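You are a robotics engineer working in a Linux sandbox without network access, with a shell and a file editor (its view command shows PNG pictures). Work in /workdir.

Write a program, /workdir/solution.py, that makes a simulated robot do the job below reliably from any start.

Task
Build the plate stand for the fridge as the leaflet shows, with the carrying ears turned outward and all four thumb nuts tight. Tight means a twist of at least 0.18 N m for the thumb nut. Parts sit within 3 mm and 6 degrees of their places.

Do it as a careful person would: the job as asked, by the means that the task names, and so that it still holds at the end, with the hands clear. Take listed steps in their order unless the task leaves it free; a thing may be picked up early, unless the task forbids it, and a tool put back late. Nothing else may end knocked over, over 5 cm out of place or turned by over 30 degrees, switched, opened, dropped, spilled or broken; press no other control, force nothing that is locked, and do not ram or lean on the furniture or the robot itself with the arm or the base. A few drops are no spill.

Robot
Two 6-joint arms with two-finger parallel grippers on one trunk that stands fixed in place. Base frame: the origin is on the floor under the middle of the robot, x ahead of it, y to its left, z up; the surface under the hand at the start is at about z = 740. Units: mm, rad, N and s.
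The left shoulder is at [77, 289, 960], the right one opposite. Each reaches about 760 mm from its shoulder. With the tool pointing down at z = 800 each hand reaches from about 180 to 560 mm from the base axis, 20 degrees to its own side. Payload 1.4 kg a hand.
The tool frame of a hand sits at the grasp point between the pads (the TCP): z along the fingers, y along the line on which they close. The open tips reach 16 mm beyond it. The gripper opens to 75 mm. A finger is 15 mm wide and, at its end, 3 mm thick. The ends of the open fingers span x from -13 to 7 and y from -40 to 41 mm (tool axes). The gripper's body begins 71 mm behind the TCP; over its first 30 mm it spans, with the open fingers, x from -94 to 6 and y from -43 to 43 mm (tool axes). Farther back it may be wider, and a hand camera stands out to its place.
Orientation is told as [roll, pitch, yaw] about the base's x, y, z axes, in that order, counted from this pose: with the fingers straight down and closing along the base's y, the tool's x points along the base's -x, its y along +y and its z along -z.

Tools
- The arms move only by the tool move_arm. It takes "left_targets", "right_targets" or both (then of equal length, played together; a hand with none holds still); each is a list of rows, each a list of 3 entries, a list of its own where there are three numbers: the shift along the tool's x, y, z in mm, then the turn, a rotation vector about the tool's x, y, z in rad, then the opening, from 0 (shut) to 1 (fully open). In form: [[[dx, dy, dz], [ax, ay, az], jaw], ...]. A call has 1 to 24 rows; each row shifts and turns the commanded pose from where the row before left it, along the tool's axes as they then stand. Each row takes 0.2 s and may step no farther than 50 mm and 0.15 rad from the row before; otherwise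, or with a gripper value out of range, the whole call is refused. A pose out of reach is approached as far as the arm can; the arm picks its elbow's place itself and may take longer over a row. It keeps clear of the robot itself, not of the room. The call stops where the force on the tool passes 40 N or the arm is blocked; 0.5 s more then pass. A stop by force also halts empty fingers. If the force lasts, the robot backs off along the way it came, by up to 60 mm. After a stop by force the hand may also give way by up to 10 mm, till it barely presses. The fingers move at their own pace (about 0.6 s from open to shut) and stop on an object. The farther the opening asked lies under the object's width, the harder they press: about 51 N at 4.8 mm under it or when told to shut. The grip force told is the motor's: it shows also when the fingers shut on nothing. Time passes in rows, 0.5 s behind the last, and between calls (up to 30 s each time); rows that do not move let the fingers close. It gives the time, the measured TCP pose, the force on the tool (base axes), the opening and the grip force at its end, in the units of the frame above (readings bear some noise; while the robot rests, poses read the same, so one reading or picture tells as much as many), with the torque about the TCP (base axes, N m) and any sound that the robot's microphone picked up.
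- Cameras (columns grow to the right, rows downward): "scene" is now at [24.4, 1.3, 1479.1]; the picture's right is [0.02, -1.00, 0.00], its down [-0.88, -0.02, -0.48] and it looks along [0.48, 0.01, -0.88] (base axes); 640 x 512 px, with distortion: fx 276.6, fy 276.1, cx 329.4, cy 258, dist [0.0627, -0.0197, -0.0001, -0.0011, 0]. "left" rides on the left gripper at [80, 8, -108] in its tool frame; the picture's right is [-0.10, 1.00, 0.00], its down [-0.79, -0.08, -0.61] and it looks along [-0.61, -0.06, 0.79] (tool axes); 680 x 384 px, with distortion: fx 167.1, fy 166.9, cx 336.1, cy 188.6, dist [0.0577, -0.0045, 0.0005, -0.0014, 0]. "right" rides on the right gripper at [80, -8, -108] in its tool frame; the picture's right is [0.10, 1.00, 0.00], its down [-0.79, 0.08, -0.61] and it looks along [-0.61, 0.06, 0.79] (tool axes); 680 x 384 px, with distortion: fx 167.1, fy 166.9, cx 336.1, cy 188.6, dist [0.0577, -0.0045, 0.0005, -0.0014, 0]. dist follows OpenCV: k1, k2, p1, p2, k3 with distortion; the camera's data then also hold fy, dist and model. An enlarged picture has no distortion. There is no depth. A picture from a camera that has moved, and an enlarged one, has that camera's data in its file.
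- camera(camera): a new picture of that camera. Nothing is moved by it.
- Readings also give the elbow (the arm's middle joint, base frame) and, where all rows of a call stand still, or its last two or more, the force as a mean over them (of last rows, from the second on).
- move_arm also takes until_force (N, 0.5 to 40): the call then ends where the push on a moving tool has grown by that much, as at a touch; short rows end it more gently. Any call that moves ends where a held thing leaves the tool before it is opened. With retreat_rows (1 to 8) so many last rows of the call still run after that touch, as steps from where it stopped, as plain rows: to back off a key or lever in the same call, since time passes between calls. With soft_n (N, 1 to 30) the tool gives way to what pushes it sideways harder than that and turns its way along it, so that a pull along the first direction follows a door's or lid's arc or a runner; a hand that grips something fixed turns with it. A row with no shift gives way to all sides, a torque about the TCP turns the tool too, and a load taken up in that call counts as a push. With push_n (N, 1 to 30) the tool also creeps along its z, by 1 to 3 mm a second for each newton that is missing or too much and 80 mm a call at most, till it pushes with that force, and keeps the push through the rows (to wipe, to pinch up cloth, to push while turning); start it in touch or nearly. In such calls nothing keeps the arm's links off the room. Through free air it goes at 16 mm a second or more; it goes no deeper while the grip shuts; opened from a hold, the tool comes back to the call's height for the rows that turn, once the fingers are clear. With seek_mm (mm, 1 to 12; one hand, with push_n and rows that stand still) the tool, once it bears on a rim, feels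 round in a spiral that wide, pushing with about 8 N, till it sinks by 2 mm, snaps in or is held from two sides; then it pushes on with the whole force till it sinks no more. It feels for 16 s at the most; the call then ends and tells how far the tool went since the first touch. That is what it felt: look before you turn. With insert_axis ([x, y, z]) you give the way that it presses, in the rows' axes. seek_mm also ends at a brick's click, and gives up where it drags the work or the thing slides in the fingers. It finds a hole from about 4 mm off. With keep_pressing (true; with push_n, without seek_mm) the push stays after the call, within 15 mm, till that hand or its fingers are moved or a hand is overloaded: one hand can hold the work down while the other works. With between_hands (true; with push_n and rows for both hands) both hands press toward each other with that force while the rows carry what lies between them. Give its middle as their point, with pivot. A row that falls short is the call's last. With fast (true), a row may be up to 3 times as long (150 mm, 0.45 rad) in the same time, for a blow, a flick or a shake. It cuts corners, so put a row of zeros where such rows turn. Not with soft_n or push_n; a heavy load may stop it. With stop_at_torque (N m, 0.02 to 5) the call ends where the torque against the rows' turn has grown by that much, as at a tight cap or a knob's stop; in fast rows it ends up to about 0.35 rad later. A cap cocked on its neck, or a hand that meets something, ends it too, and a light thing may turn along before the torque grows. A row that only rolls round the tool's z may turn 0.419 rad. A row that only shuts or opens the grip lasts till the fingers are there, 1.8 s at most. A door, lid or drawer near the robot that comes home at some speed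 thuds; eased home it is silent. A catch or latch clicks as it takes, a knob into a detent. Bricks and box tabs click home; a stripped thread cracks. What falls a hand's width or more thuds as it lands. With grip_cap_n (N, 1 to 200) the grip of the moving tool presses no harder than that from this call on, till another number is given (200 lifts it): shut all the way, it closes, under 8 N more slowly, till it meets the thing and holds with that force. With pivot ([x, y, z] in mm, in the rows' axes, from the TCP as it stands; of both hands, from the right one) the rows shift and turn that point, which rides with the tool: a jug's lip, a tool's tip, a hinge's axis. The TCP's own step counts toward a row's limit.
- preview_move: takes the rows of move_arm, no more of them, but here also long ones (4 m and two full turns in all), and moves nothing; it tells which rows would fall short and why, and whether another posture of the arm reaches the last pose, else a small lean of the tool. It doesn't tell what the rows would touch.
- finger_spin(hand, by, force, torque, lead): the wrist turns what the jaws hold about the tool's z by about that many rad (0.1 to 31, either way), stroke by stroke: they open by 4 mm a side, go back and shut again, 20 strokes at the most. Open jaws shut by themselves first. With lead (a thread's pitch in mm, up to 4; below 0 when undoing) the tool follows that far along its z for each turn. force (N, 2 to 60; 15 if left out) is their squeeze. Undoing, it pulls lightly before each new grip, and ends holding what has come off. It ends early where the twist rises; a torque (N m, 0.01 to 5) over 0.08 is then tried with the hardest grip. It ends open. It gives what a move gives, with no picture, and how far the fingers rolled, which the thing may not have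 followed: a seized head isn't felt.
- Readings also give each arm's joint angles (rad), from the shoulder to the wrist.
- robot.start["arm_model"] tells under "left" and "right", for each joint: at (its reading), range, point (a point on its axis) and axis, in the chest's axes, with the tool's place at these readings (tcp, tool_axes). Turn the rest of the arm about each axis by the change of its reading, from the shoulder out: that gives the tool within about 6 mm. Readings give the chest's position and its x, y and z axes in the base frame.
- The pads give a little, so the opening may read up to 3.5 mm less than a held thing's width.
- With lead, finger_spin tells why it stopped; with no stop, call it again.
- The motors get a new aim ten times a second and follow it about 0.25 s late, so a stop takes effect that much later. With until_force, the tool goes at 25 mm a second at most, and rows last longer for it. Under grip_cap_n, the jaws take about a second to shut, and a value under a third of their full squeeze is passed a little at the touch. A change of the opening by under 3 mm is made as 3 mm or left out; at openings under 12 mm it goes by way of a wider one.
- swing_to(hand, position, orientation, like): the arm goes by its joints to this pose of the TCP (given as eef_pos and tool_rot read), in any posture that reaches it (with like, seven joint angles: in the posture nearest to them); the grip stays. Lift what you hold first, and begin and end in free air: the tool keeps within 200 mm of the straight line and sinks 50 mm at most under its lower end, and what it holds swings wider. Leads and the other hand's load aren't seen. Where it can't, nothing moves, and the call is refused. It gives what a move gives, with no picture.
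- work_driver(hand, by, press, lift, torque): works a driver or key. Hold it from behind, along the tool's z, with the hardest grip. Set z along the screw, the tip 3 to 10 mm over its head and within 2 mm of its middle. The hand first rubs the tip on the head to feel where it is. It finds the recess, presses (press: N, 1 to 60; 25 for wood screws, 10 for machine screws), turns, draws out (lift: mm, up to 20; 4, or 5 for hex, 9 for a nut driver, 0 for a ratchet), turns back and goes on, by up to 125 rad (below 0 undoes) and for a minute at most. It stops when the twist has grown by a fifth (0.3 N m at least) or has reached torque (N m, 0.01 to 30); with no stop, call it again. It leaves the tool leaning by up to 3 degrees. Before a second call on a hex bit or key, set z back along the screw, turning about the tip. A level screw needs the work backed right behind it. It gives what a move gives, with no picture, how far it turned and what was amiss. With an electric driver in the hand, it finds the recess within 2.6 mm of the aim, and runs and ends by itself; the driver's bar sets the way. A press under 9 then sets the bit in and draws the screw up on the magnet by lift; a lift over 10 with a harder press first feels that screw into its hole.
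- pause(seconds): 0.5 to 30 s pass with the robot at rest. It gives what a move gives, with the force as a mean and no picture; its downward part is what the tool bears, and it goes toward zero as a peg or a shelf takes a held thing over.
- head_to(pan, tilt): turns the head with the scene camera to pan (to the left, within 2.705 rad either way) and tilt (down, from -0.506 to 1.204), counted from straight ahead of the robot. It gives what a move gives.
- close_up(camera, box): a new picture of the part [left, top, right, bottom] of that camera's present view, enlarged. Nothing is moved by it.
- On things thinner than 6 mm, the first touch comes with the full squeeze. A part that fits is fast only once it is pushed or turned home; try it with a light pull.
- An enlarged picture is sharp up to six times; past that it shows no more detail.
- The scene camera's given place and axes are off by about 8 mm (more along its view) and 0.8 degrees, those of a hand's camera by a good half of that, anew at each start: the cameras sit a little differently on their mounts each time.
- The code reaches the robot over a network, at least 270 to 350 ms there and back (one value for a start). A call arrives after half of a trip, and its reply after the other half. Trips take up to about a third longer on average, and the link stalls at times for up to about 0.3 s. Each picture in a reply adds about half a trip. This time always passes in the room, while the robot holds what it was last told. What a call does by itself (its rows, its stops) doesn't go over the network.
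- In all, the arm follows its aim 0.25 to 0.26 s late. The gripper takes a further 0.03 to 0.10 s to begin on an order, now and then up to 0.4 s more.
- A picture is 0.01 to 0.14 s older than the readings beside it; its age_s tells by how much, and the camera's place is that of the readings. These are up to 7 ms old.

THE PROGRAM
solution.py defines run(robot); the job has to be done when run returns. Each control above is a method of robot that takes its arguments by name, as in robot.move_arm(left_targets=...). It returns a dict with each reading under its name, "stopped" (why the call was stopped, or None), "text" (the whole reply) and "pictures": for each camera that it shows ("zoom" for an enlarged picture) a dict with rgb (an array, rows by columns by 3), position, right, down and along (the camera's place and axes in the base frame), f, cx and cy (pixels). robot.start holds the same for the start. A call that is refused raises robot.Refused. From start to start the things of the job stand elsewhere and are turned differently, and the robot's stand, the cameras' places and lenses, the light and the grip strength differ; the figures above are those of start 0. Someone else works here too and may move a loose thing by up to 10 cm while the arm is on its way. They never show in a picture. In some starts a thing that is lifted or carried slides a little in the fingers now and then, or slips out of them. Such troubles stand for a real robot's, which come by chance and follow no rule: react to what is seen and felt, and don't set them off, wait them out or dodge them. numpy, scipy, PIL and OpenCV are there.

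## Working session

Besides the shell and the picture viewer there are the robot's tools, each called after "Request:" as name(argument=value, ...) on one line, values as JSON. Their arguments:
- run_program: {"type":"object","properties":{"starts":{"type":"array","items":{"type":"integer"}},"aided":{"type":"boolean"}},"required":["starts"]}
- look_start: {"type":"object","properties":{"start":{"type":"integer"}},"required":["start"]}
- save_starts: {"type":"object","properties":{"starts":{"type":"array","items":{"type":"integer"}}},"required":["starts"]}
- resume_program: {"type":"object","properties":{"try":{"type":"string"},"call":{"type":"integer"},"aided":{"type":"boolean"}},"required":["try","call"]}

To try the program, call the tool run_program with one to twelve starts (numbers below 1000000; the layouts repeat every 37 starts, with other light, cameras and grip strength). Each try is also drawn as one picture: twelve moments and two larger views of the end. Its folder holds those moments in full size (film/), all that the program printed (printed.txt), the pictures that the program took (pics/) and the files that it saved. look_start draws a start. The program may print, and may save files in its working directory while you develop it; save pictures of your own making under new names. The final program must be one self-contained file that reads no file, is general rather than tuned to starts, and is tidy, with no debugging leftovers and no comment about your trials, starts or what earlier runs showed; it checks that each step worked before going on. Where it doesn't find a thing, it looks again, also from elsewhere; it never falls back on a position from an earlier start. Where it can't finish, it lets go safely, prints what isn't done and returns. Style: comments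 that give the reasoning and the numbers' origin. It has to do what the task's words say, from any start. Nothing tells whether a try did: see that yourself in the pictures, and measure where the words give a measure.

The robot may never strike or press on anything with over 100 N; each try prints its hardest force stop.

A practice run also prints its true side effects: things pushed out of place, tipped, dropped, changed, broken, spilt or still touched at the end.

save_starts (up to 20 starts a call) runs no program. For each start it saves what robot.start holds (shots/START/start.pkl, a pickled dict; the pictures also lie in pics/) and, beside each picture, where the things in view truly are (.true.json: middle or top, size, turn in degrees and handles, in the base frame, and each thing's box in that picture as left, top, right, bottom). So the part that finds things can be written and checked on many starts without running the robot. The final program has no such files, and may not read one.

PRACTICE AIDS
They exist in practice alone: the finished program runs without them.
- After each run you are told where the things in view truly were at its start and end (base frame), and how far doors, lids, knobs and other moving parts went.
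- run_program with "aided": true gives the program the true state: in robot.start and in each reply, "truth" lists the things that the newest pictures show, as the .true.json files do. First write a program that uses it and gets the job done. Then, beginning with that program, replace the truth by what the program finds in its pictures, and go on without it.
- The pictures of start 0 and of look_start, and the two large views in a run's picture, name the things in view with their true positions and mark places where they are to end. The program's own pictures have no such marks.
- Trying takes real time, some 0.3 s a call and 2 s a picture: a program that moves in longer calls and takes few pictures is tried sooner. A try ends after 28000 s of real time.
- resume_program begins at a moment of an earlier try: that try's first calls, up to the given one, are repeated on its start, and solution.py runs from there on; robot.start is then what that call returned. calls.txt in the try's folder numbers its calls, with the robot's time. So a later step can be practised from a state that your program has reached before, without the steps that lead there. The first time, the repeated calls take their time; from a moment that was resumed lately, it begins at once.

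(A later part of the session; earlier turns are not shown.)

```bash
cd /workdir; cat p/10_geometry.py p/20_shapes.py p/30_vision.py
```

```text
"""Builds the plate stand: ring, short sleeves, bars, long sleeves, bars, ears, thumb nuts.

Parts are found by fitting their outlines in the pictures. A small planner picks arm and grip
for each of them, with a stop to change the grip where no single one will do. Just over its
place, the part and the stand are measured in the same hand picture, so that the arm's own
errors drop out. Units are mm, rad and N; a pose is a 4 x 4 matrix.
"""
import contextlib
import copy
import functools
import itertools

import cv2
import numpy as np
from scipy.sparse.csgraph import dijkstra
from scipy.spatial import ConvexHull, cKDTree
from scipy.spatial.transform import Rotation

# ---------------------------------------------------------------------------------- geometry

TABLE = 740.0
SIDES = {"left": 1.0, "right": -1.0}
UP = np.array([0.0, 0.0, 1.0])
DOWN = np.diag([-1.0, 1.0, -1.0, 1.0])  # the tool with its fingers straight down
norm = np.linalg.norm


def unit(v):
    return np.asarray(v, float) / norm(v, axis=-1, keepdims=True)


def shift(x=0.0, y=0.0, z=0.0):
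    T = np.eye(4)
    T[:3, 3] = x, y, z
    return T


def turn(axis, angle):
    """Turn about coordinate axis 0, 1 or 2; an array of angles gives an array of poses."""
    angle = np.asarray(angle, float)
    T = np.tile(np.eye(4), angle.shape + (1, 1))
    i, j = (axis + 1) % 3, (axis + 2) % 3
    T[..., i, i] = T[..., j, j] = np.cos(angle)
    T[..., j, i] = np.sin(angle)
    T[..., i, j] = -np.sin(angle)
    return T


def inv(T):
    out = T.copy()
    out[..., :3, :3] = np.swapaxes(T[..., :3, :3], -1, -2)
    out[..., :3, 3] = -(out[..., :3, :3] @ T[..., :3, 3:])[..., 0]
    return out


def put(T, points):
    """Points (n, 3) moved by one pose or by each of an array of poses."""
    moved = np.asarray(points, float) @ np.swapaxes(T[..., :3, :3], -1, -2)
    return moved + (T[..., None, :3, 3] if moved.ndim > 1 else T[:3, 3])


def twist(x):
    """Pose from a shift x[:3] and a rotation vector x[3:]."""
    T = shift(*x[:3])
    T[:3, :3] = cv2.Rodrigues(np.array(x[3:], float))[0]
    return T


def untwist(T):
    return np.r_[T[:3, 3], Rotation.from_matrix(T[:3, :3]).as_rotvec()]


def angle_between(A, B):
    return norm(untwist(inv(A) @ B)[3:])


def tilt_of(T):
    return np.arccos(np.clip(T[2, 2], -1, 1))


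def yaw_of(T):
    return np.arctan2(T[1, 0], T[0, 0])


def upright(T):
    return shift(*T[:3, 3]) @ turn(2, yaw_of(T))


def around(count):
    return np.arange(count) * 2 * np.pi / count


# -------------------------------------------------------------------------------- kinematics
# Link lengths and joint ranges are those of robot.start["arm_model"], in closed form.

LOW = np.array([-2.583, -1.536, 0.035, -1.536, 0.035, -2.059])
HIGH = np.array([3.019, 2.059, 3.054, 1.536, 3.107, 2.059])
UPPER_ARM, FOREARM, WRIST_LINK = 264.0, np.hypot(245, 60), 74.05
STRAIGHT = np.arctan2(60, 245)  # the elbow's reading when the arm is stretched
TCP = np.array([44.0, 0.0, 166.3])  # from the wrist point, in tool axes
FLANGE = turn(1, np.pi / 2) @ shift(*TCP)


def links(sign, q):
    """Frames of the elbow, the wrist's pitch joint, the wrist point and the tool."""
    q = np.moveaxis(q, -1, 0)
    shoulder = shift(60, 300 * sign, 960) @ turn(2, -sign * q[0]) @ shift(20) @ turn(1, q[1])
    elbow = shoulder @ shift(z=UPPER_ARM) @ turn(1, q[2] - np.pi / 2)
    pitch = elbow @ shift(245, 0, 60) @ turn(1, q[3])
    wrist = pitch @ shift(WRIST_LINK)
    tool = wrist @ turn(2, sign * (q[4] - np.pi / 2)) @ turn(0, -sign * q[5]) @ FLANGE
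    return elbow, pitch, wrist, tool


def forward(sign, q):
    return links(sign, q)[3]


def inverse(sign, T):
    """Joint angles (elbow up) for one tool pose or an array of them; NaN where out of reach."""
    w = T[..., :3, 3] - T[..., :3, :3] @ TCP - [60, 300 * sign, 960]
    azimuth = np.arctan2(w[..., 1], w[..., 0])
    L = turn(2, -azimuth) @ T
    lean = np.arcsin(np.clip(L[..., 1, 2], -1, 1))
    pitch = np.arctan2(-L[..., 2, 2], L[..., 0, 2])
    M = turn(2, -lean) @ turn(1, -pitch) @ L
    x = np.hypot(w[..., 0], w[..., 1]) - 20 - WRIST_LINK * np.cos(pitch)
    h = w[..., 2] + WRIST_LINK * np.sin(pitch)
    c = (x * x + h * h - UPPER_ARM ** 2 - FOREARM ** 2) / (2 * UPPER_ARM * FOREARM)
    bend = np.arccos(np.where(abs(c) < 1, c, np.nan))
    lift = np.arctan2(x, h) - np.arctan2(FOREARM * np.sin(bend), UPPER_ARM + FOREARM * np.cos(bend))
    elbow = bend + STRAIGHT
    return np.stack([-sign * azimuth, lift, elbow, pitch - lift - elbow + np.pi / 2,
                     np.pi / 2 + sign * lean, -sign * np.arctan2(M[..., 2, 1], M[..., 1, 1])], -1)


def slack(q):
    """How far a posture keeps from the joints' ends and from a stretched elbow (rad)."""
    ends = np.minimum(q - LOW, HIGH - q).min(-1)
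    return np.nan_to_num(np.minimum(ends, (q[..., 2] - STRAIGHT - 0.25) / 2), nan=-1)


# ------------------------------------------------------------------------------------ shapes
# A body is a list of boxes and tubes. Each tells its edges as seen from an eye (points,
# tangents), what it hides, spots where its colour shows, and a core of balls for collisions.

def circle(centre, radius, step):
    a = around(max(10, int(2 * np.pi * radius / step)))
    out = np.column_stack([np.cos(a), np.sin(a), 0 * a])
    return np.add(centre, radius * out), np.cross(UP, out), out


def spread(lo, hi, step):
    """The middles of pieces about one step long from lo to hi."""
    n = max(1, int((hi - lo) / step))
    return lo + (np.arange(n) + 0.5) * (hi - lo) / n


class Hull:
    """The convex solid round some corners."""

    def __init__(self, corners):
        self.corners = np.array(corners, float)
        self.planes = np.unique(ConvexHull(self.corners).equations.round(6), axis=0)

    def hides(self, eye, points, grow):
        rate = (points - eye) @ self.planes[:, :3].T
        t = (grow - self.planes @ np.r_[eye, 1]) / np.where(abs(rate) < 1e-9, 1e-9, rate)
        return np.where(rate <= -1e-9, t, 0).max(1).clip(0) < np.where(rate > -1e-9, t, 1).min(1).clip(None, 1)


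class Box(Hull):
    def __init__(self, lo, hi, colour="", holes=()):
        super().__init__(list(itertools.product(*zip(lo, hi))))
        self.lo, self.hi, self.colour, self.holes = np.array(lo, float), np.array(hi, float), colour, holes
        self.ball = r = (self.hi - self.lo).min() / 2
        rows = [np.linspace(a + r, b - r, 1 + int(np.ceil((b - a - 2 * r) / max(2 * r, 9)))) for a, b in zip(lo, hi)]
        self.core = np.array(list(itertools.product(*rows)))
        self.spots = np.array(list(itertools.product(*[spread(a, b, 13) for a, b in zip(lo, hi)])))

    def edges(self, eye, step):
        for a in range(3):
            b, c = (a + 1) % 3, (a + 2) % 3
            along = spread(self.lo[a], self.hi[a], step)
            for (vb, sb), (vc, sc) in itertools.product(*[((self.lo[k], -1), (self.hi[k], 1)) for k in (b, c)]):
                if (eye[b] - vb) * sb > 0 or (eye[c] - vc) * sc > 0:
                    points = np.empty((len(along), 3))
                    points[:, a], points[:, b], points[:, c] = along, vb, vc
                    yield points, np.tile(np.eye(3)[a], (len(along), 1))
        for x, y, r in self.holes:
            yield circle((x, y, self.hi[2] if eye[2] > self.hi[2] else self.lo[2]), r, step / 2)[:2]


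class Tube:
    """Upright round thing. `rims` names the ends (-1 foot, 1 top) that show as an edge."""

    def __init__(self, z0, z1, radius, bore=0.0, colour="", at=(0, 0), rims=(-1, 1), chamfer=0.0):
        self.at, self.z0, self.z1, self.radius, self.bore = np.array(at, float), z0, z1, radius, bore
        self.colour, self.rims, self.chamfer, self.mouth = colour, rims, chamfer, bore + chamfer
        self.corners = np.vstack([circle((*at, z), radius, radius / 3)[0] for z in (z0, z1)])
        if radius < 10:
            self.ball = radius
            ends = min(radius / 2, (z1 - z0) / 2)
            heights = np.linspace(z0 + ends, z1 - ends, 1 + int((z1 - z0) / max(radius, 7)))
            self.core = np.array([(*at, z) for z in heights])
        else:
            self.ball = min(radius - bore, z1 - z0) / 2
            heights = np.unique([z0 + self.ball, z1 - self.ball])
            self.core = np.vstack([circle((*at, z), radius - self.ball, 9)[0] for z in heights])
        # From above, the middle is the dark bore; so the spots lie in the wall.
        wall = (radius + bore) / 2
        self.spots = np.vstack([circle((*at, z), wall, 13)[0] for z in spread(z0, z1, 13)])

    def edges(self, eye, step):
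        away = eye[:2] - self.at
        if norm(away) > self.radius:
            z = spread(self.z0, self.z1, step)
            for a in np.arctan2(away[1], away[0]) + np.arccos(self.radius / norm(away)) * np.array([1, -1]):
                side = self.at + self.radius * np.array([np.cos(a), np.sin(a)])
                yield np.column_stack([np.tile(side, (len(z), 1)), z]), np.tile(UP, (len(z), 1))
        for end in self.rims:
            z = self.z1 if end > 0 else self.z0
            points, tangents, out = circle((*self.at, z), self.radius, min(step, self.radius / 3))
            facing = (eye[2] - z) * end > 0
            seen = facing | (((eye - points) * out).sum(1) > 0)
            yield points[seen], tangents[seen]
            if self.bore and facing:
                yield circle((*self.at, z), self.mouth, min(step, self.bore / 3))[:2]
            if self.chamfer and facing:
                # The bore's near end, and what shows of its far end through that.
                near, far = (z - end * depth for depth in (self.chamfer, self.z1 - self.z0 - self.chamfer))
                yield circle((*self.at, near), self.bore, min(step, self.bore / 3))[:2]
                points, tangents, _ = circle((*self.at, far), self.bore, min(step, self.bore / 3))
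                seen = norm((eye + (points - eye) * (near - eye[2]) / (far - eye[2]))[:, :2] - self.at, axis=1) < self.bore
                yield points[seen], tangents[seen]

    def hides(self, eye, points, grow):
        ray, e = points - eye, eye[:2] - self.at
        a, b = (ray[:, :2] ** 2).sum(1) + 1e-12, ray[:, :2] @ e

        def inside(r):
            w = np.sqrt(np.maximum(b * b - a * (e @ e - r * r), 0))
            return (-b - w) / a, (-b + w) / a

        dz = np.where(abs(ray[:, 2]) < 1e-9, 1e-9, ray[:, 2])
        ta, tb = (self.z0 - grow - eye[2]) / dz, (self.z1 + grow - eye[2]) / dz
        t0, t1 = inside(self.radius + grow)
        t0, t1 = np.maximum(t0, np.minimum(ta, tb)).clip(0), np.minimum(t1, np.maximum(ta, tb)).clip(None, 1)
        if not self.bore:
            return t0 < t1
        u0, u1 = inside(self.mouth - grow)
        return (t0 < t1) & ~((u0 <= t0) & (u1 >= t1))


def hidden(eye, points, things, grow):
    """Which points are behind any of the things [(body, pose)], each grown by so many mm."""
    out = np.zeros(len(points), bool)
    for body, X in things:
        back = inv(X)
        own_eye, own_points = put(back, eye), put(back, points)
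        for solid in body:
            out |= solid.hides(own_eye, own_points, grow)
    return out


def balls(body, X):
    """The core of a body at pose X as rows of x, y, z, radius."""
    return np.vstack([np.column_stack([put(X, s.core), np.full(len(s.core), s.ball)]) for s in body])


# The hand in tool axes. Tip and body sizes are given with the robot; the fingers' flare and
# the camera on its stalk were measured in pictures of the hand. A finger's y counts from its
# inner face.
TIP = 16.0
FINGER = [Hull([(x, y, z) for z, back, thick in rows for x in (back, 7) for y in (0, thick)])
          for rows in (((TIP, -7, 3), (-10, -22, 9)), ((-10, -22, 9), (-35, -52, 20)),
                       ((-35, -52, 20), (-52, -94, 29), (-62, -94, 29)))]
PALM = [Box((-94, -43, -105), (6, 43, -62)), Box((-75, -31, -150), (-13, 31, -105)),
        Box((-13, -16, -126), (76, 16, -112)), Box((71, -22, -135), (104, 22, -102))]
PLATE = Box((-300, -420, 860), (157, 420, 893))  # the robot's mounting plate, in the base frame
MIRROR = np.diag([1.0, -1.0, 1.0, 1.0])


def hand_at(T, opening):
    """The hand as a list of (body, pose)."""
    return [(PALM[:2], T), (FINGER, T @ shift(y=opening / 2)), (FINGER, T @ MIRROR @ shift(y=opening / 2))]


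# ------------------------------------------------------------------------------------- parts
# All sizes were measured in enlarged pictures. A part's origin is the middle of its underside
# as it sits in the stand; the stand's is on the table under the middle of the board.

class Grip:
    """A way to hold a part: the tool's pose in the part's frame, and the width that is held.

    The pads' middle, 7 mm short of the tips, comes to `point`. `pitch` tips the tool about the
    closing line (above 0: the camera goes down). `side` (180: from below) and `lean` turn it
    about the part's x; the jaws take the lean out again as they shut, so `held` is the tool's
    pose from then on. Only a `final` grip can put the part in its place. A part that rights
    itself may be put down `settle` degrees aslant; `release` is its pose then, counted from
    that in which it comes to rest.
    """

    def __init__(self, point, width, pitch=0, lean=0, side=0, flip=False, cost=0.0, final=True, settle=0):
        self.pose, self.held = (shift(*point) @ turn(2, np.pi * flip) @ turn(0, np.radians(side + a))
                                @ turn(1, -np.radians(pitch)) @ DOWN @ shift(z=7 - TIP) for a in (lean, 0))
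        self.release = shift(*point) @ shift(z=abs(settle) / 10) @ turn(1, np.radians(settle)) @ inv(shift(*point))
        self.width, self.final = width, final and not side
        self.cost = cost + (pitch / 45) ** 2 + abs(lean) / 5

    def as_held(self, hold):
        """This grip as it has turned out."""
        grip = copy.copy(self)
        grip.pose = grip.held = hold
        return grip


class Kind:
    """A kind of part. `same` lists turns that change nothing, `rests` how it may lie."""

    def __init__(self, name, body, same, rests, grips, holes=((0, 0),)):
        self.name, self.body, self.same, self.rests, self.grips = name, body, np.array(same), rests, grips
        self.holes = np.array([(x, y, 0.0) for x, y in holes])
        self.corners = np.vstack([s.corners for s in body])
        self.middle = (self.corners.min(0) + self.corners.max(0)) / 2
        self.size = norm(self.corners - self.middle, axis=1).max()
        self.round = len(self.same) > 2

    def centre(self, X):
        return put(X, self.middle)

    def bottom(self, X):
        return put(X, self.corners)[:, 2].min()

    def resting(self, R, xy, floor):
        """The pose with turn R that has its middle over xy and its lowest point on the floor."""
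        return shift(*(xy[:2] - self.centre(R)[:2]), floor - self.bottom(R)) @ R


def tipped(axis, degrees, count):
    return list(turn(2, around(count)) @ turn(axis, np.radians(degrees)))


def sleeve(name, length, colour):
    over = shift(z=length) @ turn(1, np.pi)
< truncated lines 346-391 >
... to point away from the middle.
LOWER_BARS = BOARD_TOP + 58
UPPER_BARS = LOWER_BARS + 10 + 78
STEPS = [(RING, [shift(z=BOARD_TOP)]),
         (SHORT, [shift(*rod, BOARD_TOP) for rod in RODS]),
         (BAR, [shift(0, y, LOWER_BARS) for y in (ROD_Y, -ROD_Y)]),
         (LONG, [shift(*rod, LOWER_BARS + 10) for rod in RODS]),
         (BAR, [shift(0, y, UPPER_BARS) for y in (ROD_Y, -ROD_Y)]),
         (EAR, [shift(end * ROD_X, 0, UPPER_BARS + 10) @ turn(2, -end * np.pi / 2) for end in (1, -1)]),
         (NUT, [shift(*rod, UPPER_BARS + 14) for rod in RODS])]


# ------------------------------------------------------------------------------------ vision

def log_colours(rgb):
    """Per pixel: log red/green, log green/blue, log brightness. Light only shifts these."""
    L = np.log(cv2.GaussianBlur(rgb.astype(np.float32), (0, 0), 1.0) + 4)
    return np.dstack([L[..., 0] - L[..., 1], L[..., 1] - L[..., 2], L.mean(2)])


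def table_colour(rgb):
    """The colour of the table, the largest orange thing in view; it serves as white balance."""
    F = log_colours(rgb)
    return np.median(F[(F[..., 0] > 0.12) & (F[..., 1] > 0.18)], axis=0)


def ramp(value, zero, one):
    return np.clip((value - zero) / (one - zero), 0, 1).astype(np.float32)


def frame_of(picture):
    u, _, v = np.linalg.svd(np.column_stack([picture[k] for k in ("right", "down", "along")]))
    T = shift(*picture["position"])
    T[:3, :3] = u @ v
    return T


def mosaic(tiles):
    """One picture from enlarged ones of the same camera, all of the same scale, left to right."""
    corners = np.round([(tiles[0]["cx"] - t["cx"], tiles[0]["cy"] - t["cy"]) for t in tiles])
    whole = dict(tiles[0], rgb=np.zeros((len(tiles[0]["rgb"]), int(corners[-1, 0]) + tiles[-1]["rgb"].shape[1], 3), np.uint8))
    for tile, (x, _) in zip(tiles, corners):
        k = whole["f"] / tile["f"]
        M = np.array([[k, 0, whole["cx"] - k * tile["cx"]], [0, k, whole["cy"] - k * tile["cy"]]])
        moved = cv2.warpAffine(tile["rgb"], M, whole["rgb"].shape[1::-1], flags=cv2.INTER_CUBIC, borderMode=cv2.BORDER_REPLICATE)
        whole["rgb"][:, int(x) + 8 * (x > 0):] = moved[:, int(x) + 8 * (x > 0):]
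    return whole


class Fit:
    """A fitted pose X, the share of its outline that lies on edges, and what the picture says
    about it: `info` is the inverse covariance of a small twist of `frame`."""

    def __init__(self, X, pixels=np.empty((0, 2)), on_edge=np.empty(0), info=None, frame=None):
        self.X, self.pixels, self.on_edge, self.info, self.frame = X, pixels, on_edge, info, frame
        self.count, self.good, self.colour = len(pixels), on_edge.sum() / max(len(pixels), 1), 0.0

    @property
    def explained(self):
        """The length of outline on edges less that off them, in cells of 8 pixels, so that no edge counts twice."""
        on, off = (len(np.unique(self.pixels[which] // 8, axis=0)) for which in (self.on_edge > 0.3, self.on_edge <= 0.3))
        return on - off


class View:
    """An undistorted picture with the camera's pose, and all that is measured in it."""

    # Brightness and two colour differences: pine on the table differs in colour only.
    MIX = np.array([[0.33, 0.34, 0.33], [1.6, -1.6, 0], [0.6, 0.6, -1.2]], np.float32)

    def __init__(self, picture, camera, white, screens=()):
        self.rgb, self.camera, self.screens = picture["rgb"], camera, list(screens)
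        self.f, self.c = picture["f"], np.array([picture["cx"], picture["cy"]])
        self.size = np.array(self.rgb.shape[1::-1])
        # The root evens out edge strength between light and dark things.
        soft = cv2.GaussianBlur(self.rgb.astype(np.float32), (0, 0), 0.8)
        self.image = 20 * np.sqrt(soft + 8) @ self.MIX.T
        self.slopes = [cv2.Sobel(self.image, -1, d, 1 - d, scale=1 / 8) for d in (1, 0)]
        self.noise = max(1.0, np.median(norm(np.dstack(self.slopes)[::4, ::4], axis=2)))
        self.free = np.ones(self.rgb.shape[:2], np.float32)
        for body, X in self.screens:
            self.free[self.silhouette(body, X, 2)] = 0
        self.colours = self.classify(white)
        self.strength = None

    def classify(self, white):
        """How much each pixel looks like each material (0 to 1). The limits lie half way
        between the materials' measured colours, counted from that of the table."""
        red, yellow, light = np.moveaxis(log_colours(self.rgb) - white, 2, 0)
        wood = ramp(red, -0.14, -0.08) * ramp(yellow, -0.18, -0.10) * ramp(red, 0.2, 0.12)
        if wood.mean() > 0.05:
            light = light - np.clip(np.median(light[wood > 0.5]), -0.3, 0.3)
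        green = ramp(red, -0.40, -0.52)
        grey = ramp(yellow, -0.12, -0.20) * (1 - green)
        # Steel is only 0.1 warmer than the mats, so it is counted from the coldest large grey thing in view.
        warmth = cv2.GaussianBlur(red + yellow, (0, 0), 1.5)
        cold = warmth[(grey * self.free > 0.9) & (light < 0) & (light > -1.3)]
        mat = np.clip(np.percentile(cold, 25), -0.7, -0.55) if len(cold) > 0.03 * grey.size else -0.62
        maps = dict(wood=wood, green=green, grey=grey, pine=wood * ramp(yellow, 0.03, 0.10),
                    steel=grey * ramp(warmth - mat, 0.035, 0.065),
                    white=grey * ramp(light, -0.12, 0.15), black=ramp(light, -0.7, -1.0) * (1 - green))
        return {name: m * self.free for name, m in maps.items()}

    def move(self, change):
        """Takes the camera, and the hand that it rides on, to be elsewhere."""
        self.camera, self.screens = change @ self.camera, [(body, change @ X) for body, X in self.screens]

    def pixels(self, points):
        local = put(inv(self.camera), points)
        return self.c + self.f * local[..., :2] / np.maximum(local[..., 2:], 1.0)

    def ground(self, pixels, height):
        """Where the rays through the pixels meet the level plane at that height."""
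        rays = np.insert((np.asarray(pixels) - self.c) / self.f, 2, 1, axis=-1) @ self.camera[:3, :3].T
        return self.camera[:3, 3] + rays * (height - self.camera[2, 3]) / np.minimum(rays[..., 2:], -1e-3)

    def scale(self, point):
        """Pixels per mm at a point."""
        return self.f / max(put(inv(self.camera), point)[2], 20.0)

    def inside(self, pixels, rim=4):
        return ((pixels >= rim) & (pixels < self.size - 1 - rim)).all(-1)

    def read(self, image, pixels):
        u = np.clip(np.round(pixels), 0, self.size - 1).astype(int)
        return image[u[..., 1], u[..., 0]]

    def silhouette(self, body, X, grow=0):
        mask = np.zeros(self.rgb.shape[:2], np.uint8)
        for solid in body:
            u = np.clip(self.pixels(put(X, solid.corners)), -5000, 5000)
            if body is RING.body:
                for rim in np.split(u, 2):
                    cv2.polylines(mask, [np.int32(rim)], True, 1, 1 + int(16 * self.scale(X[:3, 3])))
            else:
                cv2.fillConvexPoly(mask, cv2.convexHull(np.int32(np.round(u))), 1)
        return cv2.dilate(mask, np.ones((2 * grow + 1,) * 2)) > 0

    def hidden(self, points, things, grow):
        return hidden(self.camera[:3, 3], points, things, grow)

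    def overlapping(self, things, point, radius):
        """The things that come within `radius` mm of the line of sight to a point."""
        eye = self.camera[:3, 3]
        return [(body, X) for body, X in things
                if any((norm(np.cross(put(X, s.corners.mean(0)) - eye, unit(point - eye)))
                        < radius + norm(np.ptp(s.corners, axis=0)) / 2) for s in body)]

    def outline(self, things, others=(), gap=5):
        """Visible edge points of things [(body, pose)], `gap` pixels apart: where they are, their
        pixels, and the edge's normals in the picture."""
        points, tangents = [], []
        for body, X in things:
            eye = put(inv(X), self.camera[:3, 3])
            step = gap / self.scale(put(X, body[0].corners.mean(0)))
            P, T = map(np.vstack, zip(*[e for solid in body for e in solid.edges(eye, step)]))
            points.append(put(X, P))
            tangents.append(T @ X[:3, :3].T)
        P, T = np.vstack(points), np.vstack(tangents)
        keep = self.inside(self.pixels(P))
        P, T = P[keep], T[keep]
        keep = ~self.hidden(P, things, -0.15) & ~self.hidden(P, [*self.screens, *others], 0.8)
        P, T = P[keep], T[keep]
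        u = self.pixels(P)
        t = self.pixels(P + 0.01 * T) - u
        return P, u, t[:, ::-1] * [1, -1] / (norm(t, axis=1, keepdims=True) + 1e-12)

    def seek(self, u, n, width):
        """The offset along each normal to the likeliest edge, and a weight for it."""
        steps = np.arange(-width - 2, width + 3)
        profile = 0
        for aside in (-2, 0, 2):
            grid = np.float32(u[:, None] + steps[:, None] * n[:, None] + aside * (n[:, ::-1] * [1, -1])[:, None])
            profile = profile + cv2.remap(self.image, grid, None, cv2.INTER_LINEAR, borderMode=cv2.BORDER_REPLICATE)
        slope = norm(profile[:, 2:] - profile[:, :-2], axis=2) / 6
        mid, steps = slope[:, 1:-1], steps[2:-2]
        peak = (mid >= slope[:, :-2]) & (mid > slope[:, 2:])
        j = (np.sqrt(mid) * peak * np.exp(-0.5 * (steps / (0.8 * width)) ** 2)).argmax(1)
        i = np.arange(len(u))
        a, b, c = slope[i, j], slope[i, j + 1], slope[i, j + 2]
        offset = steps[j] + peak[i, j] * 0.5 * (a - c) / np.minimum(a - 2 * b + c, -1e-6)
        return offset, peak[i, j] * ramp(b / self.noise, 0.7, 3)

    def fit(self, parts, X, sigma, prior=None, axes=np.eye(4), others=(), widths=(6, 4, 3, 2, 2)):
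        """Moves X till the outline of the rigid group `parts` [(body, pose in X)] lies on edges.

        `sigma` is how far it is expected from `prior`: three shifts and three turns along `axes`.
        """
        prior = X if prior is None else prior
        frame = axes.copy()
        frame[:3, 3] = put(prior @ parts[0][1], parts[0][0][0].corners.mean(0))
        stiff = np.diag(1 / np.square(sigma))
        for width in widths:
            P, u, n = self.outline([(body, X @ Y) for body, Y in parts], others)
            if len(P) < 12:
                return Fit(X)
            offset, weight = self.seek(u, n, width)
            Q = put(inv(self.camera), P)
            pull = self.f / Q[:, 2:] * np.column_stack([n, -(n * Q[:, :2] / Q[:, 2:]).sum(1)])
            pull = pull @ self.camera[:3, :3].T @ frame[:3, :3]
            J = np.hstack([pull, np.cross(put(inv(frame), P), pull)])
            gone, x = untwist(inv(frame) @ X @ inv(prior) @ frame), np.zeros(6)
            for noise in np.array([0.6, 0.45, 0.3]) * width:
                w = weight / (1 + ((offset - J @ x) / noise) ** 2) ** 2 / max(noise, 1) ** 2
                info = J.T @ (J * w[:, None])
                x = np.linalg.solve(info + stiff, J.T @ (w * offset) - stiff @ gone)
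            X = frame @ twist(x) @ inv(frame) @ X
        near = max(0.8, 0.3 * self.scale(frame[:3, 3]))  # bevels move an edge by some 0.3 mm
        return Fit(X, u, (abs(offset - J @ x) < near) * ramp(weight, 0.15, 0.55), info, frame)

    def paint(self, things, others=()):
        """Pixels that the things' spots fall on, by colour."""
        solids = [([solid], X) for body, X in things for solid in body]
        out = {}
        for i, ((solid,), X) in enumerate(solids):
            if solid.colour:
                P = put(X, solid.spots[::1 + len(solid.spots) // 40])
                rest = [s for j, s in enumerate(solids) if j != i and s[0][0].colour != solid.colour]
                u = self.pixels(P[~self.hidden(P, [*rest, *self.screens, *others], 1.5)])
                out.setdefault(solid.colour, []).extend(u[self.inside(u)])
        return {colour: np.array(u) for colour, u in out.items() if u}

    def coloured(self, things, others=()):
        """The share of the things' area that has the right colour, by the worst of their colours."""
        shares = [self.read(self.colours[c], u).mean() for c, u in self.paint(things, others).items() if len(u) > 2]
        return min(shares, default=0.0)

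    def slide(self, things, reach, seed=None):
        """The shift in pixels, up to `reach`, at which outline and colours match best, and how well.

        With a seed, only shifts count at which the things cover that pixel.
        """
        if self.strength is None:
            gx, gy = (cv2.GaussianBlur(g, (0, 0), 0.8) for g in self.slopes)
            M = np.array([norm(gx * np.cos(a) + gy * np.sin(a), axis=2) for a in around(16)[:8]])
            M = np.sqrt(np.minimum(M / 10, 1)) * self.free
            self.strength = [cv2.GaussianBlur(np.float32(m), (0, 0), 1.0) for m in (M - 0.7 * M.mean(0)).clip(0) * 2]

        def mean_crop(images, pixels):
            total = np.zeros((2 * reach + 1,) * 2, np.float32)
            for image, (x, y) in zip(images, (np.round(pixels).astype(int) - reach).tolist()):
                crop = image[max(y, 0):y + 2 * reach + 1, max(x, 0):x + 2 * reach + 1]
                total[max(-y, 0):max(-y, 0) + crop.shape[0], max(-x, 0):max(-x, 0) + crop.shape[1]] += crop
            return total / len(pixels)

        _, u, n = self.outline(things, gap=7)
        if len(u) < 12:
            return 0.0, np.zeros(2)
        bins = np.round(np.arctan2(n[:, 1], n[:, 0]) * 8 / np.pi).astype(int) % 8
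        score = mean_crop([self.strength[k] for k in bins], u)
        if seed is not None:
            score += cv2.fillConvexPoly(np.zeros_like(score), cv2.convexHull(np.int32(np.round(seed - u)) + reach), 1) - 1
        paint = self.paint(things)
        for colour, u in paint.items():
            score += 0.5 / len(paint) * mean_crop(itertools.repeat(self.colours[colour]), u)
        y, x = np.unravel_index(score.argmax(), score.shape)
        return score[y, x], np.array([x, y]) - reach

    def match(self, kind, guesses, reach, sigma, others=(), extra=(), seed=None):
        """The best fit of a resting part, from guesses that may be `reach` mm off sideways."""
        parts = [(kind.body, np.eye(4)), *extra]
        others = self.overlapping(others, kind.centre(guesses[0]), kind.size + reach)
        tried = []
        for X in guesses:
            centre = kind.centre(X)
            score, step = self.slide([(body, X @ Y) for body, Y in parts], int(min(reach * self.scale(centre), 150)), seed)
            tried.append((score, shift(*(self.ground(self.pixels(centre) + step, centre[2]) - centre)) @ X))
        # The larger the thing, the farther its ends lie off when its middle is right.
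        widths = [w for w in (12, 10, 8, 6) if w < 0.13 * kind.size * self.scale(centre)] + [4, 3, 2, 2]
        fits = [self.fit(parts, X, sigma, others=others, widths=widths) for _, X in sorted(tried, key=lambda t: -t[0])[:4]]
        for fit in fits:
            fit.colour = self.coloured([(body, fit.X @ Y) for body, Y in parts], others)
        return max(fits, key=lambda fit: fit.good + 0.5 * fit.colour)
```

```bash
cd /workdir; sed -n 200,260p p/20_shapes.py; cat p/40_survey.py
```

```text
def sleeve(name, length, colour):
    over = shift(z=length) @ turn(1, np.pi)
    grips = [Grip((0, 0, z), 18, pitch, cost=cost) for z, cost in ((length - 15, 0), (length / 2, 0.5))
             for pitch in (-25, -12, 0, 15, 28, 40, 50, 60, 75, 90)]
    return Kind(name, [Tube(0, length, 9, 4.5, colour, chamfer=1.2)], [*turn(2, around(24)), *(turn(2, around(24)) @ over)],
                [np.eye(4)] + tipped(1, 90, 24)[:12], grips)


ROD_X, ROD_Y, ROD_TOP, BOARD_TOP, BOSS_TOP = 120.0, 45.0, 192.0, 18.0, 23.0
RODS = [(x * ROD_X, y * ROD_Y) for x in (1, -1) for y in (1, -1)]
HOLE = 4.8  # radius of the holes in bars and ears

# Board and boss have rounded edges, which show 2 mm lower than their tops.
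STAND = Kind("base", [Box((-134.7, -74.6, 4.2), (134.7, 74.6, BOARD_TOP - 2), "pine"),
                      Tube(BOARD_TOP - 2, BOSS_TOP - 1.8, 50.8, 0, "grey", rims=(1,))]
             + [Tube(*size, at=rod, rims=rims) for rod in RODS
                for size, rims in (((BOARD_TOP, ROD_TOP - 1, 3.9), ()), ((ROD_TOP - 1, ROD_TOP, 3.1), (1,)))],
             turn(2, around(2)), tipped(0, 0, 72)[:36], [])
RING = Kind("ring", [Tube(0, 14, 60, 52, "green")], [*turn(2, around(24)), *(turn(2, around(24)) @ shift(z=14) @ turn(1, np.pi))],
            [np.eye(4)], [Grip((0, 56, 14), 8, pitch, flip=flip) for flip in (0, 1) for pitch in (0, 15)])
SHORT = sleeve("short sleeve", 58, "white")
LONG = sleeve("long sleeve", 78, "black")
BAR = Kind("bar", [Box((-135, -12, 0), (135, 12, 10), "wood", [(x, 0, HOLE) for x in (ROD_X, -ROD_X)]),
                   Box((-55, -7, 10), (55, 7, 11), "green")],
           turn(2, around(2)), tipped(0, 0, 60)[:30] + tipped(0, 180, 60)[:30] + tipped(0, 90, 60),
           [Grip((x, 0, 8.5), 24, pitch, lean, cost=abs(x) / 50, final=abs(x) < 60)
            for x in (0, 20, -20, 55, -55, 95, -95) for pitch in (-25, -12, 0, 12, 25, 42)
            for lean in ((0, 7, -7, 14, -14) if abs(x) != 20 else (0,))]
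           + [Grip((x, y, z), width, pitch, lean, side, cost=abs(x) / 100) for x in (65, -65, 95, -95) for pitch in (-25, 0, 20, 42)
              for y, z, width, side, leans in ((0, 1.5, 24, 180, (0, 10, -10)), (-5, 5, 10, 90, (0,)), (5, 5, 10, -90, (0,))) for lean in leans],
           [(ROD_X, 0), (-ROD_X, 0)])
EAR = Kind("ear", [Box((-57, -12, 0), (57, 12, 4), "green", [(x, 0, HOLE) for x in (ROD_Y, -ROD_Y)]),
                   Box((-24, 12, 0), (24, 28.3, 4), "green"), Box((-24, 28.3, 0), (24, 32, 15.5), "green")],
           [np.eye(4)], tipped(0, 0, 36) + tipped(0, 164, 36),
           [Grip((x, 10, z), 44, pitch, side=side, flip=flip, cost=abs(x) / 24) for flip in (0, 1) for pitch in (-20, 0, 15, 28, 40)
            for x, z, side in ((0, 6, 0), (12, 6, 0), (-12, 6, 0), (14, -3, 180), (-14, -3, 180))],
           [(ROD_Y, 0), (-ROD_Y, 0)])
NUT = Kind("thumb nut", [Tube(5.3, 15, 13.5, 4.35, "steel"), Tube(0, 5.3, 7.5, 4.35, "steel", rims=(-1,))],
           turn(2, around(24)),
           [np.eye(4), turn(1, np.pi)] + [R for tilt, n in ((22, 8), (45, 12), (68, 16), (90, 16)) for R in tipped(1, tilt, n)],
           # It falls back on its hub from up to 38 degrees, as its weight lies 9.6 mm over a foot 7.5 mm in radius.
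           [Grip((0, 0, 11), 27, pitch, final=pitch == 0, settle=np.clip(0.45 * pitch, -20, 20))
            for pitch in (0, -15, 15, -30, 30, -45, 45, -60, 60, -75, 75, -90, 90)]
           + [Grip((0, 0, 7), 27, pitch, side=180) for pitch in range(-75, 76, 25)])
KIT = {RING: 1, SHORT: 4, BAR: 4, LONG: 4, EAR: 2, NUT: 4}

# The leaflet's steps 2 to 8: the kind of part, and its places in the stand's frame. Each layer
# lies on the one before. An ear's lip is on its +y side, which has to point away from the middle.
LOWER_BARS = BOARD_TOP + 58
UPPER_BARS = LOWER_BARS + 10 + 78
STEPS = [(RING, [shift(z=BOARD_TOP)]),
         (SHORT, [shift(*rod, BOARD_TOP) for rod in RODS]),
         (BAR, [shift(0, y, LOWER_BARS) for y in (ROD_Y, -ROD_Y)]),
         (LONG, [shift(*rod, LOWER_BARS + 10) for rod in RODS]),
         (BAR, [shift(0, y, UPPER_BARS) for y in (ROD_Y, -ROD_Y)]),
         (EAR, [shift(end * ROD_X, 0, UPPER_BARS + 10) @ turn(2, -end * np.pi / 2) for end in (1, -1)]),
         (NUT, [shift(*rod, UPPER_BARS + 14) for rod in RODS])]


# ------------------------------------------------------------------------------------ survey

MAT = 8.0  # thickness of the kit's mats, and again the height of the rails on them
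CARD, LEAN = 330.0, 0.15  # the leaflet's height at most, and how much it leans back at least
LEVEL = (20, 20, 10, 0.03, 0.03, 0.1)  # how far off the stand may seem to a camera that is a little off


def lying(kind, height, rocking):
    """How far a resting part may be from its guess: `height` mm up or down, its ends `rocking` mm more."""
    return 15, 15, height, rocking / kind.size, rocking / kind.size, 0.1


class Part:
    def __init__(self, kind, X, good=1.0):
        self.kind, self.X, self.good = kind, X, good
        self.close = False  # whether X comes from a hand's camera

    @property
    def centre(self):
        return self.kind.centre(self.X)

    @property
    def thing(self):
        return self.kind.body, self.X

    def is_near(self, other):
        return self.kind is other.kind and norm(self.centre - other.centre) < 17


def morph(layer, operation, rows, columns):
    return cv2.morphologyEx(layer, operation, np.ones((rows, columns)))


def blobs(layer, rows, columns, least):
    """The groups of more than `least` cells, largest first, where gaps of so many cells don't part a group."""
    _, labels, stats, _ = cv2.connectedComponentsWithStats(morph(layer, cv2.MORPH_CLOSE, rows, columns))
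    return [cv2.findNonZero(layer * (labels == k)) for k in 1 + np.argsort(-stats[1:, 4]) if stats[k, 4] > least]


class Chart:
    """The table from above in 5 mm cells: its extent, the mats on it, and where the leaflet stands."""

    def __init__(self, view, things):
        self.x, self.y = np.arange(150, 900, 5.0), np.arange(-800, 850, 5.0)
        grid = np.dstack(np.meshgrid(self.x, self.y, indexing="ij"))
        bare = np.uint8(~np.any([view.silhouette(body, X) for body, X in things], axis=0))

        def layer(image, height):
            u = view.pixels(np.insert(grid, 2, height, axis=2))
            return np.uint8(view.read(image, u) * view.inside(u) > 0.5)

        wood = morph(layer(view.colours["wood"], TABLE), cv2.MORPH_OPEN, 3, 3)
        # The table is 1.2 m wide; what else is orange stands beside it.
        deep = wood.sum(0) > 25
        middle = self.y[np.convolve(deep, np.ones(240), "same").argmax()]
        self.sides = self.y[deep & (abs(self.y - middle) < 630)][[0, -1]]
        self.table = np.uint8(np.outer((self.x >= self.x[wood.sum(1) > 40][0]) & (self.x < 800),
                                       (self.y >= self.sides[0]) & (self.y <= self.sides[1])))
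        inner = morph(self.table, cv2.MORPH_ERODE, 1, 9)
        # The leaflet is the one large white thing; the near edge of its outline is where it stands.
        white = layer(view.colours["white"] * bare, TABLE) & inner & (self.x > 500)[:, None]
        self.leaflet = None
        for cells in blobs(morph(white, cv2.MORPH_OPEN, 2, 7), 5, 15, 400)[:1]:
            card = cv2.fillConvexPoly(np.zeros_like(white), cv2.convexHull(cells), 1)
            near = np.where(card.any(0), self.x[card.argmax(0)], np.inf)
            foot = np.flatnonzero(near < np.median(near[np.isfinite(near)]) + 45)
            line = cv2.fitLine(np.float32(np.column_stack([self.y[foot], near[foot]])), cv2.DIST_FAIR, 3, 0.01, 0.01)[:, 0]
            self.leaflet = np.array([(line[3] + (y - line[2]) * line[1] / line[0], y) for y in self.y[foot[[0, -1]]]])
            self.table &= 1 - morph(card, cv2.MORPH_DILATE, 3, 7)
        # The mats are the large blue-grey rectangles; parts on them cut them into strips.
        grey = layer(view.colours["grey"] * bare, TABLE + MAT) & self.table & inner
        self.mats = np.zeros_like(grey)
        for cells in blobs(morph(grey, cv2.MORPH_OPEN, 2, 7), 19, 7, 500):
            cv2.fillConvexPoly(self.mats, np.int32(np.round(cv2.boxPoints(cv2.minAreaRect(cells)))), 1)
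        # Edges on the mats that are none of the things are rails and pegs.
        edges = np.float32(morph(bare, cv2.MORPH_ERODE, 9, 9) & (norm(np.dstack(view.slopes), axis=2) > 3 * view.noise))
        self.clutter = layer(2.5 * cv2.GaussianBlur(edges, (0, 0), 2), TABLE + 2 * MAT) & morph(self.mats, cv2.MORPH_ERODE, 5, 5)

    def read(self, layer, points):
        i, j = (np.round((points[..., k] - axis[0]) / 5).astype(int) for k, axis in enumerate((self.x, self.y)))
        return (layer[i.clip(0, len(self.x) - 1), j.clip(0, len(self.y) - 1)] > 0) & (i >= 0)

    def height(self, points):
        return TABLE + MAT * self.read(self.mats, points)


def floor_under(chart, kind, X, stand):
    """The height on which a part's lowest point probably lies."""
    x, y, _ = put(inv(stand), kind.centre(X))
    if abs(x) < 135 and abs(y) < 75:
        return TABLE + (BOSS_TOP if np.hypot(x, y) < 50 else BOARD_TOP)
    core = balls(kind.body, X)
    on_mat = chart.read(chart.mats, core[core[:, 2] - core[:, 3] < kind.bottom(X) + 5]).mean()
    # Bars and ears are laid out on rails, though an ear may have slipped off them.
    return TABLE + ramp(on_mat, 0.1, 0.6) * MAT * {BAR: 2, EAR: 1.6}.get(kind, 1)


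def seed_map(view, colour, scale):
    """High where a part of that colour may be."""
    if colour != "steel":
        return view.colours[colour].copy()
    # A steel nut differs little from the mat, but it has edges that run every way.
    gx, gy = ((g / view.noise).clip(-5, 5) for g in view.slopes)
    xx, xy, yy = (cv2.GaussianBlur((a * b).sum(2), (0, 0), 8 * scale) for a, b in ((gx, gx), (gx, gy), (gy, gy)))
    weaker = (xx + yy) / 2 - np.hypot((xx - yy) / 2, xy)
    # Its dark bore is filled in first, and then the thin seams along other things' edges are taken out.
    steel = morph(view.colours["steel"], cv2.MORPH_CLOSE, int(8 * scale), int(8 * scale))
    steel = morph(steel, cv2.MORPH_OPEN, int(10 * scale), int(10 * scale))
    return ramp(np.sqrt(weaker.clip(0)), 1.0, 2.2) * cv2.GaussianBlur(steel, (0, 0), 5 * scale)


def merit(view, kind, fit):
    """How surely a fit is a real part (0 to 1)."""
    # From close by the outline says nearly all; and in the hand's shadow, white takes on the table's colour.
    benefit = 0.8 * ramp(view.scale(fit.X[:3, 3]), 1.8, 3)
    # An outline that is mostly hidden fits anywhere.
    share = fit.count / max(1, len(view.outline([(kind.body, fit.X)])[0]))
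    good = fit.good * max(benefit, ramp(fit.colour, 0.4, 0.8)) * ramp(share, 0.1, 0.6)
    if kind is NUT and good:
        # Gloss on the table and light from pine on the mat look like steel too, but they go on beyond the outline.
        pixel = view.scale(fit.X[:3, 3])
        round_it = view.silhouette(kind.body, fit.X, int(7 * pixel)) & ~view.silhouette(kind.body, fit.X, int(3 * pixel))
        good = min(1.0, 1.15 * good) * ramp(view.colours["steel"][round_it].mean(), 0.55, 0.2)
    return float(good)


# The order of the search, the usual ways to lie first: the colour that gives a part away, over
# what radius it is averaged (mm), its least peak, and the kinds with the rests that may show so.
SEEDS = (("green", 4, 0.5, ((RING, slice(None)), (BAR, slice(30)), (EAR, slice(36)), (EAR, slice(36, None)))),
         ("black", 5, 0.6, ((LONG, slice(1)), (LONG, slice(1, None)))),
         ("white", 4, 0.5, ((SHORT, slice(1)), (SHORT, slice(1, None)))),
         ("pine", 7, 0.3, ((BAR, slice(30, 60)), (BAR, slice(60, None)))),
         ("steel", 2, 0.3, ((NUT, slice(2)), (NUT, slice(2, None)))))
SURE, SEEN, LIKELY = 0.72, 0.62, 0.5  # shares of an outline that lie on edges


def search(view, chart, stand, known, wanted):
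    """The loose parts in a view, other than the things already known; `wanted` counts them by kind."""
    open_ = chart.read(chart.table, view.ground(np.dstack(np.meshgrid(*map(np.arange, view.size))), TABLE))
    scale = view.scale(view.ground(view.size / 2, TABLE))
    margin, known, found = 1 + int(2 * scale), list(known), []
    # A part that has slipped may lie on the board, so of the stand only boss and rods are left out.
    for body, X in known:
        open_ &= ~view.silhouette(body[1:] if body is STAND.body else body, X, margin)
    board = view.silhouette(STAND.body[:1], stand, margin)

    def lacking(kind):
        return sum(p.kind is kind and p.good > SURE for p in found) < wanted.get(kind, 0)

    for colour, radius, least, kinds in SEEDS:
        rest = seed_map(view, colour, scale) * (open_ & ~(board & (colour == "pine")))
        for _ in range(16):
            _, height, _, seed = cv2.minMaxLoc(cv2.GaussianBlur(rest, (0, 0), radius * scale))
            if height < least or not any(lacking(kind) for kind, _ in kinds):
                break
            best = None
            for kind, which in kinds:
                if lacking(kind) and (best is None or best.good < SURE):
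                    guesses = [kind.resting(R, np.zeros(2), TABLE + (BOARD_TOP if board[seed[::-1]] else 6)) for R in kind.rests[which]]
                    guesses = [shift(*view.ground(seed, kind.centre(X)[2])[:2]) @ X for X in guesses]
                    fit = view.match(kind, guesses, 55 if colour == "green" and kind is BAR else kind.size,
                                     lying(kind, kind.size / 16, 2.5), known, seed=seed)
                    good = merit(view, kind, fit)
                    # A disc seen aslant also fits at the mirrored tilt, so a rarer way to lie has to fit clearly better.
                    needed = LIKELY if best is None else best.good + 0.12 * (best.kind is kind)
                    if view.silhouette(kind.body, fit.X, margin)[seed[::-1]] and good > needed:
                        best = Part(kind, fit.X, good)
            if best and not any(best.is_near(part) for part in found):
                covered = view.silhouette(*best.thing, margin)
                open_ &= ~covered
                rest[covered] = 0
                # One view can't tell near from high: slide it along the ray onto what it lies on.
                lift = floor_under(chart, best.kind, best.X, stand) - best.kind.bottom(best.X)
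                best.X = shift(*(view.ground(view.pixels(best.centre), best.centre[2] + lift) - best.centre)) @ best.X
                best.X = view.fit([(best.kind.body, np.eye(4))], best.X, lying(best.kind, 2, 4),
                                  others=view.overlapping(known, best.centre, best.kind.size), widths=(3, 2, 2)).X
                found.append(best)
                known.append(best.thing)
            cv2.circle(rest, seed, int(max(16, 4 * radius) * scale), 0, -1)
    found.sort(key=lambda p: -p.good)
    return [p for kind, count in wanted.items() for p in [p for p in found if p.kind is kind][:count]]


def find_again(view, part, others, thorough):
    """A part close to where it was seen, and how surely. If thorough, it may also lie in another way."""
    kind, options = part.kind, [[part.X]]
    if thorough:
        options.append([kind.resting(R, part.centre, kind.bottom(part.X)) for R in kind.rests])
    best = part.X, 0.0
    for guesses in options:
        fit = view.match(kind, guesses, 16, lying(kind, 5, 4), others)
        best = max(best, (fit.X, merit(view, kind, fit)), key=lambda b: b[1])
        if best[1] > 0.8:
            break
    return best


def find_held(view, kind, tool, hold):
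    """A part in the fingers. The pads leave it free to slide along them and to swivel about the closing line."""
    X, pads = tool @ inv(hold), tool @ shift(z=TIP - 7)
    sigma, scale = np.array([4, 0.7, 3, 0.015, 0.06, 0.015]), view.scale(pads[:3, 3])
    starts = [X]
    for pitch in (0, 0.07, -0.07, 0.2, -0.2):
        start = pads @ turn(1, pitch) @ inv(pads) @ X
        step = view.slide([(kind.body, start)], int(9 * scale))[1]
        starts.append(shift(*view.camera[:3, :2] @ step / scale) @ start)

    def worth(fit):
        # Seen end on, a sleeve's top alone fits at many tilts; but mostly a part stays as it was taken.
        moved = untwist(inv(pads) @ fit.X @ inv(X) @ pads)
        return fit.explained - 5 * np.log1p(np.square(moved / (5, 1, 5, 0.015, 0.015, 0.015))).sum()

    return max((view.fit([(kind.body, np.eye(4))], start, sigma, X, tool, widths=(12, 9, 6, 4, 3, 2, 2)) for start in starts), key=worth)


def find_in_air(view, kind, X, others):
    """A part that the other hand holds out, near X."""
    scale = view.scale(kind.centre(X))
    step = view.slide([(kind.body, X)], int(min(14 * scale, 100)))[1]
    fits = [view.fit([(kind.body, np.eye(4))], start, (5, 5, 5, 0.04, 0.04, 0.04), X, others=others, widths=(14, 11, 8, 6, 4, 3, 2, 2))
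            for start in (X, shift(*view.camera[:3, :2] @ step / scale) @ X)]
    return max(fits, key=lambda fit: fit.explained)


def find_stand(view, seated):
    """The stand, with the parts that are in it, anywhere in a view."""
    scale = view.scale(view.ground(view.size / 2, TABLE))
    peaks = cv2.GaussianBlur(view.colours["pine"], (0, 0), 50 * scale)
    best = None
    for _ in range(3):
        seed = cv2.minMaxLoc(peaks)[3]
        guesses = [shift(*view.ground(seed, TABLE + BOARD_TOP)[:2], TABLE) @ R for R in STAND.rests]
        if seated:
            guesses += [X @ turn(2, np.pi) for X in guesses]
        fit = view.match(STAND, guesses, 110, LEVEL, extra=seated)
        fit = view.fit([(STAND.body, np.eye(4)), *seated], fit.X, LEVEL, widths=(12, 10, 8, 6, 4, 3, 2, 2))
        if best is None or fit.good > best.good:
            best = fit
        if best.good > SURE:
            break
        cv2.circle(peaks, seed, int(120 * scale), 0, -1)
    return best
```

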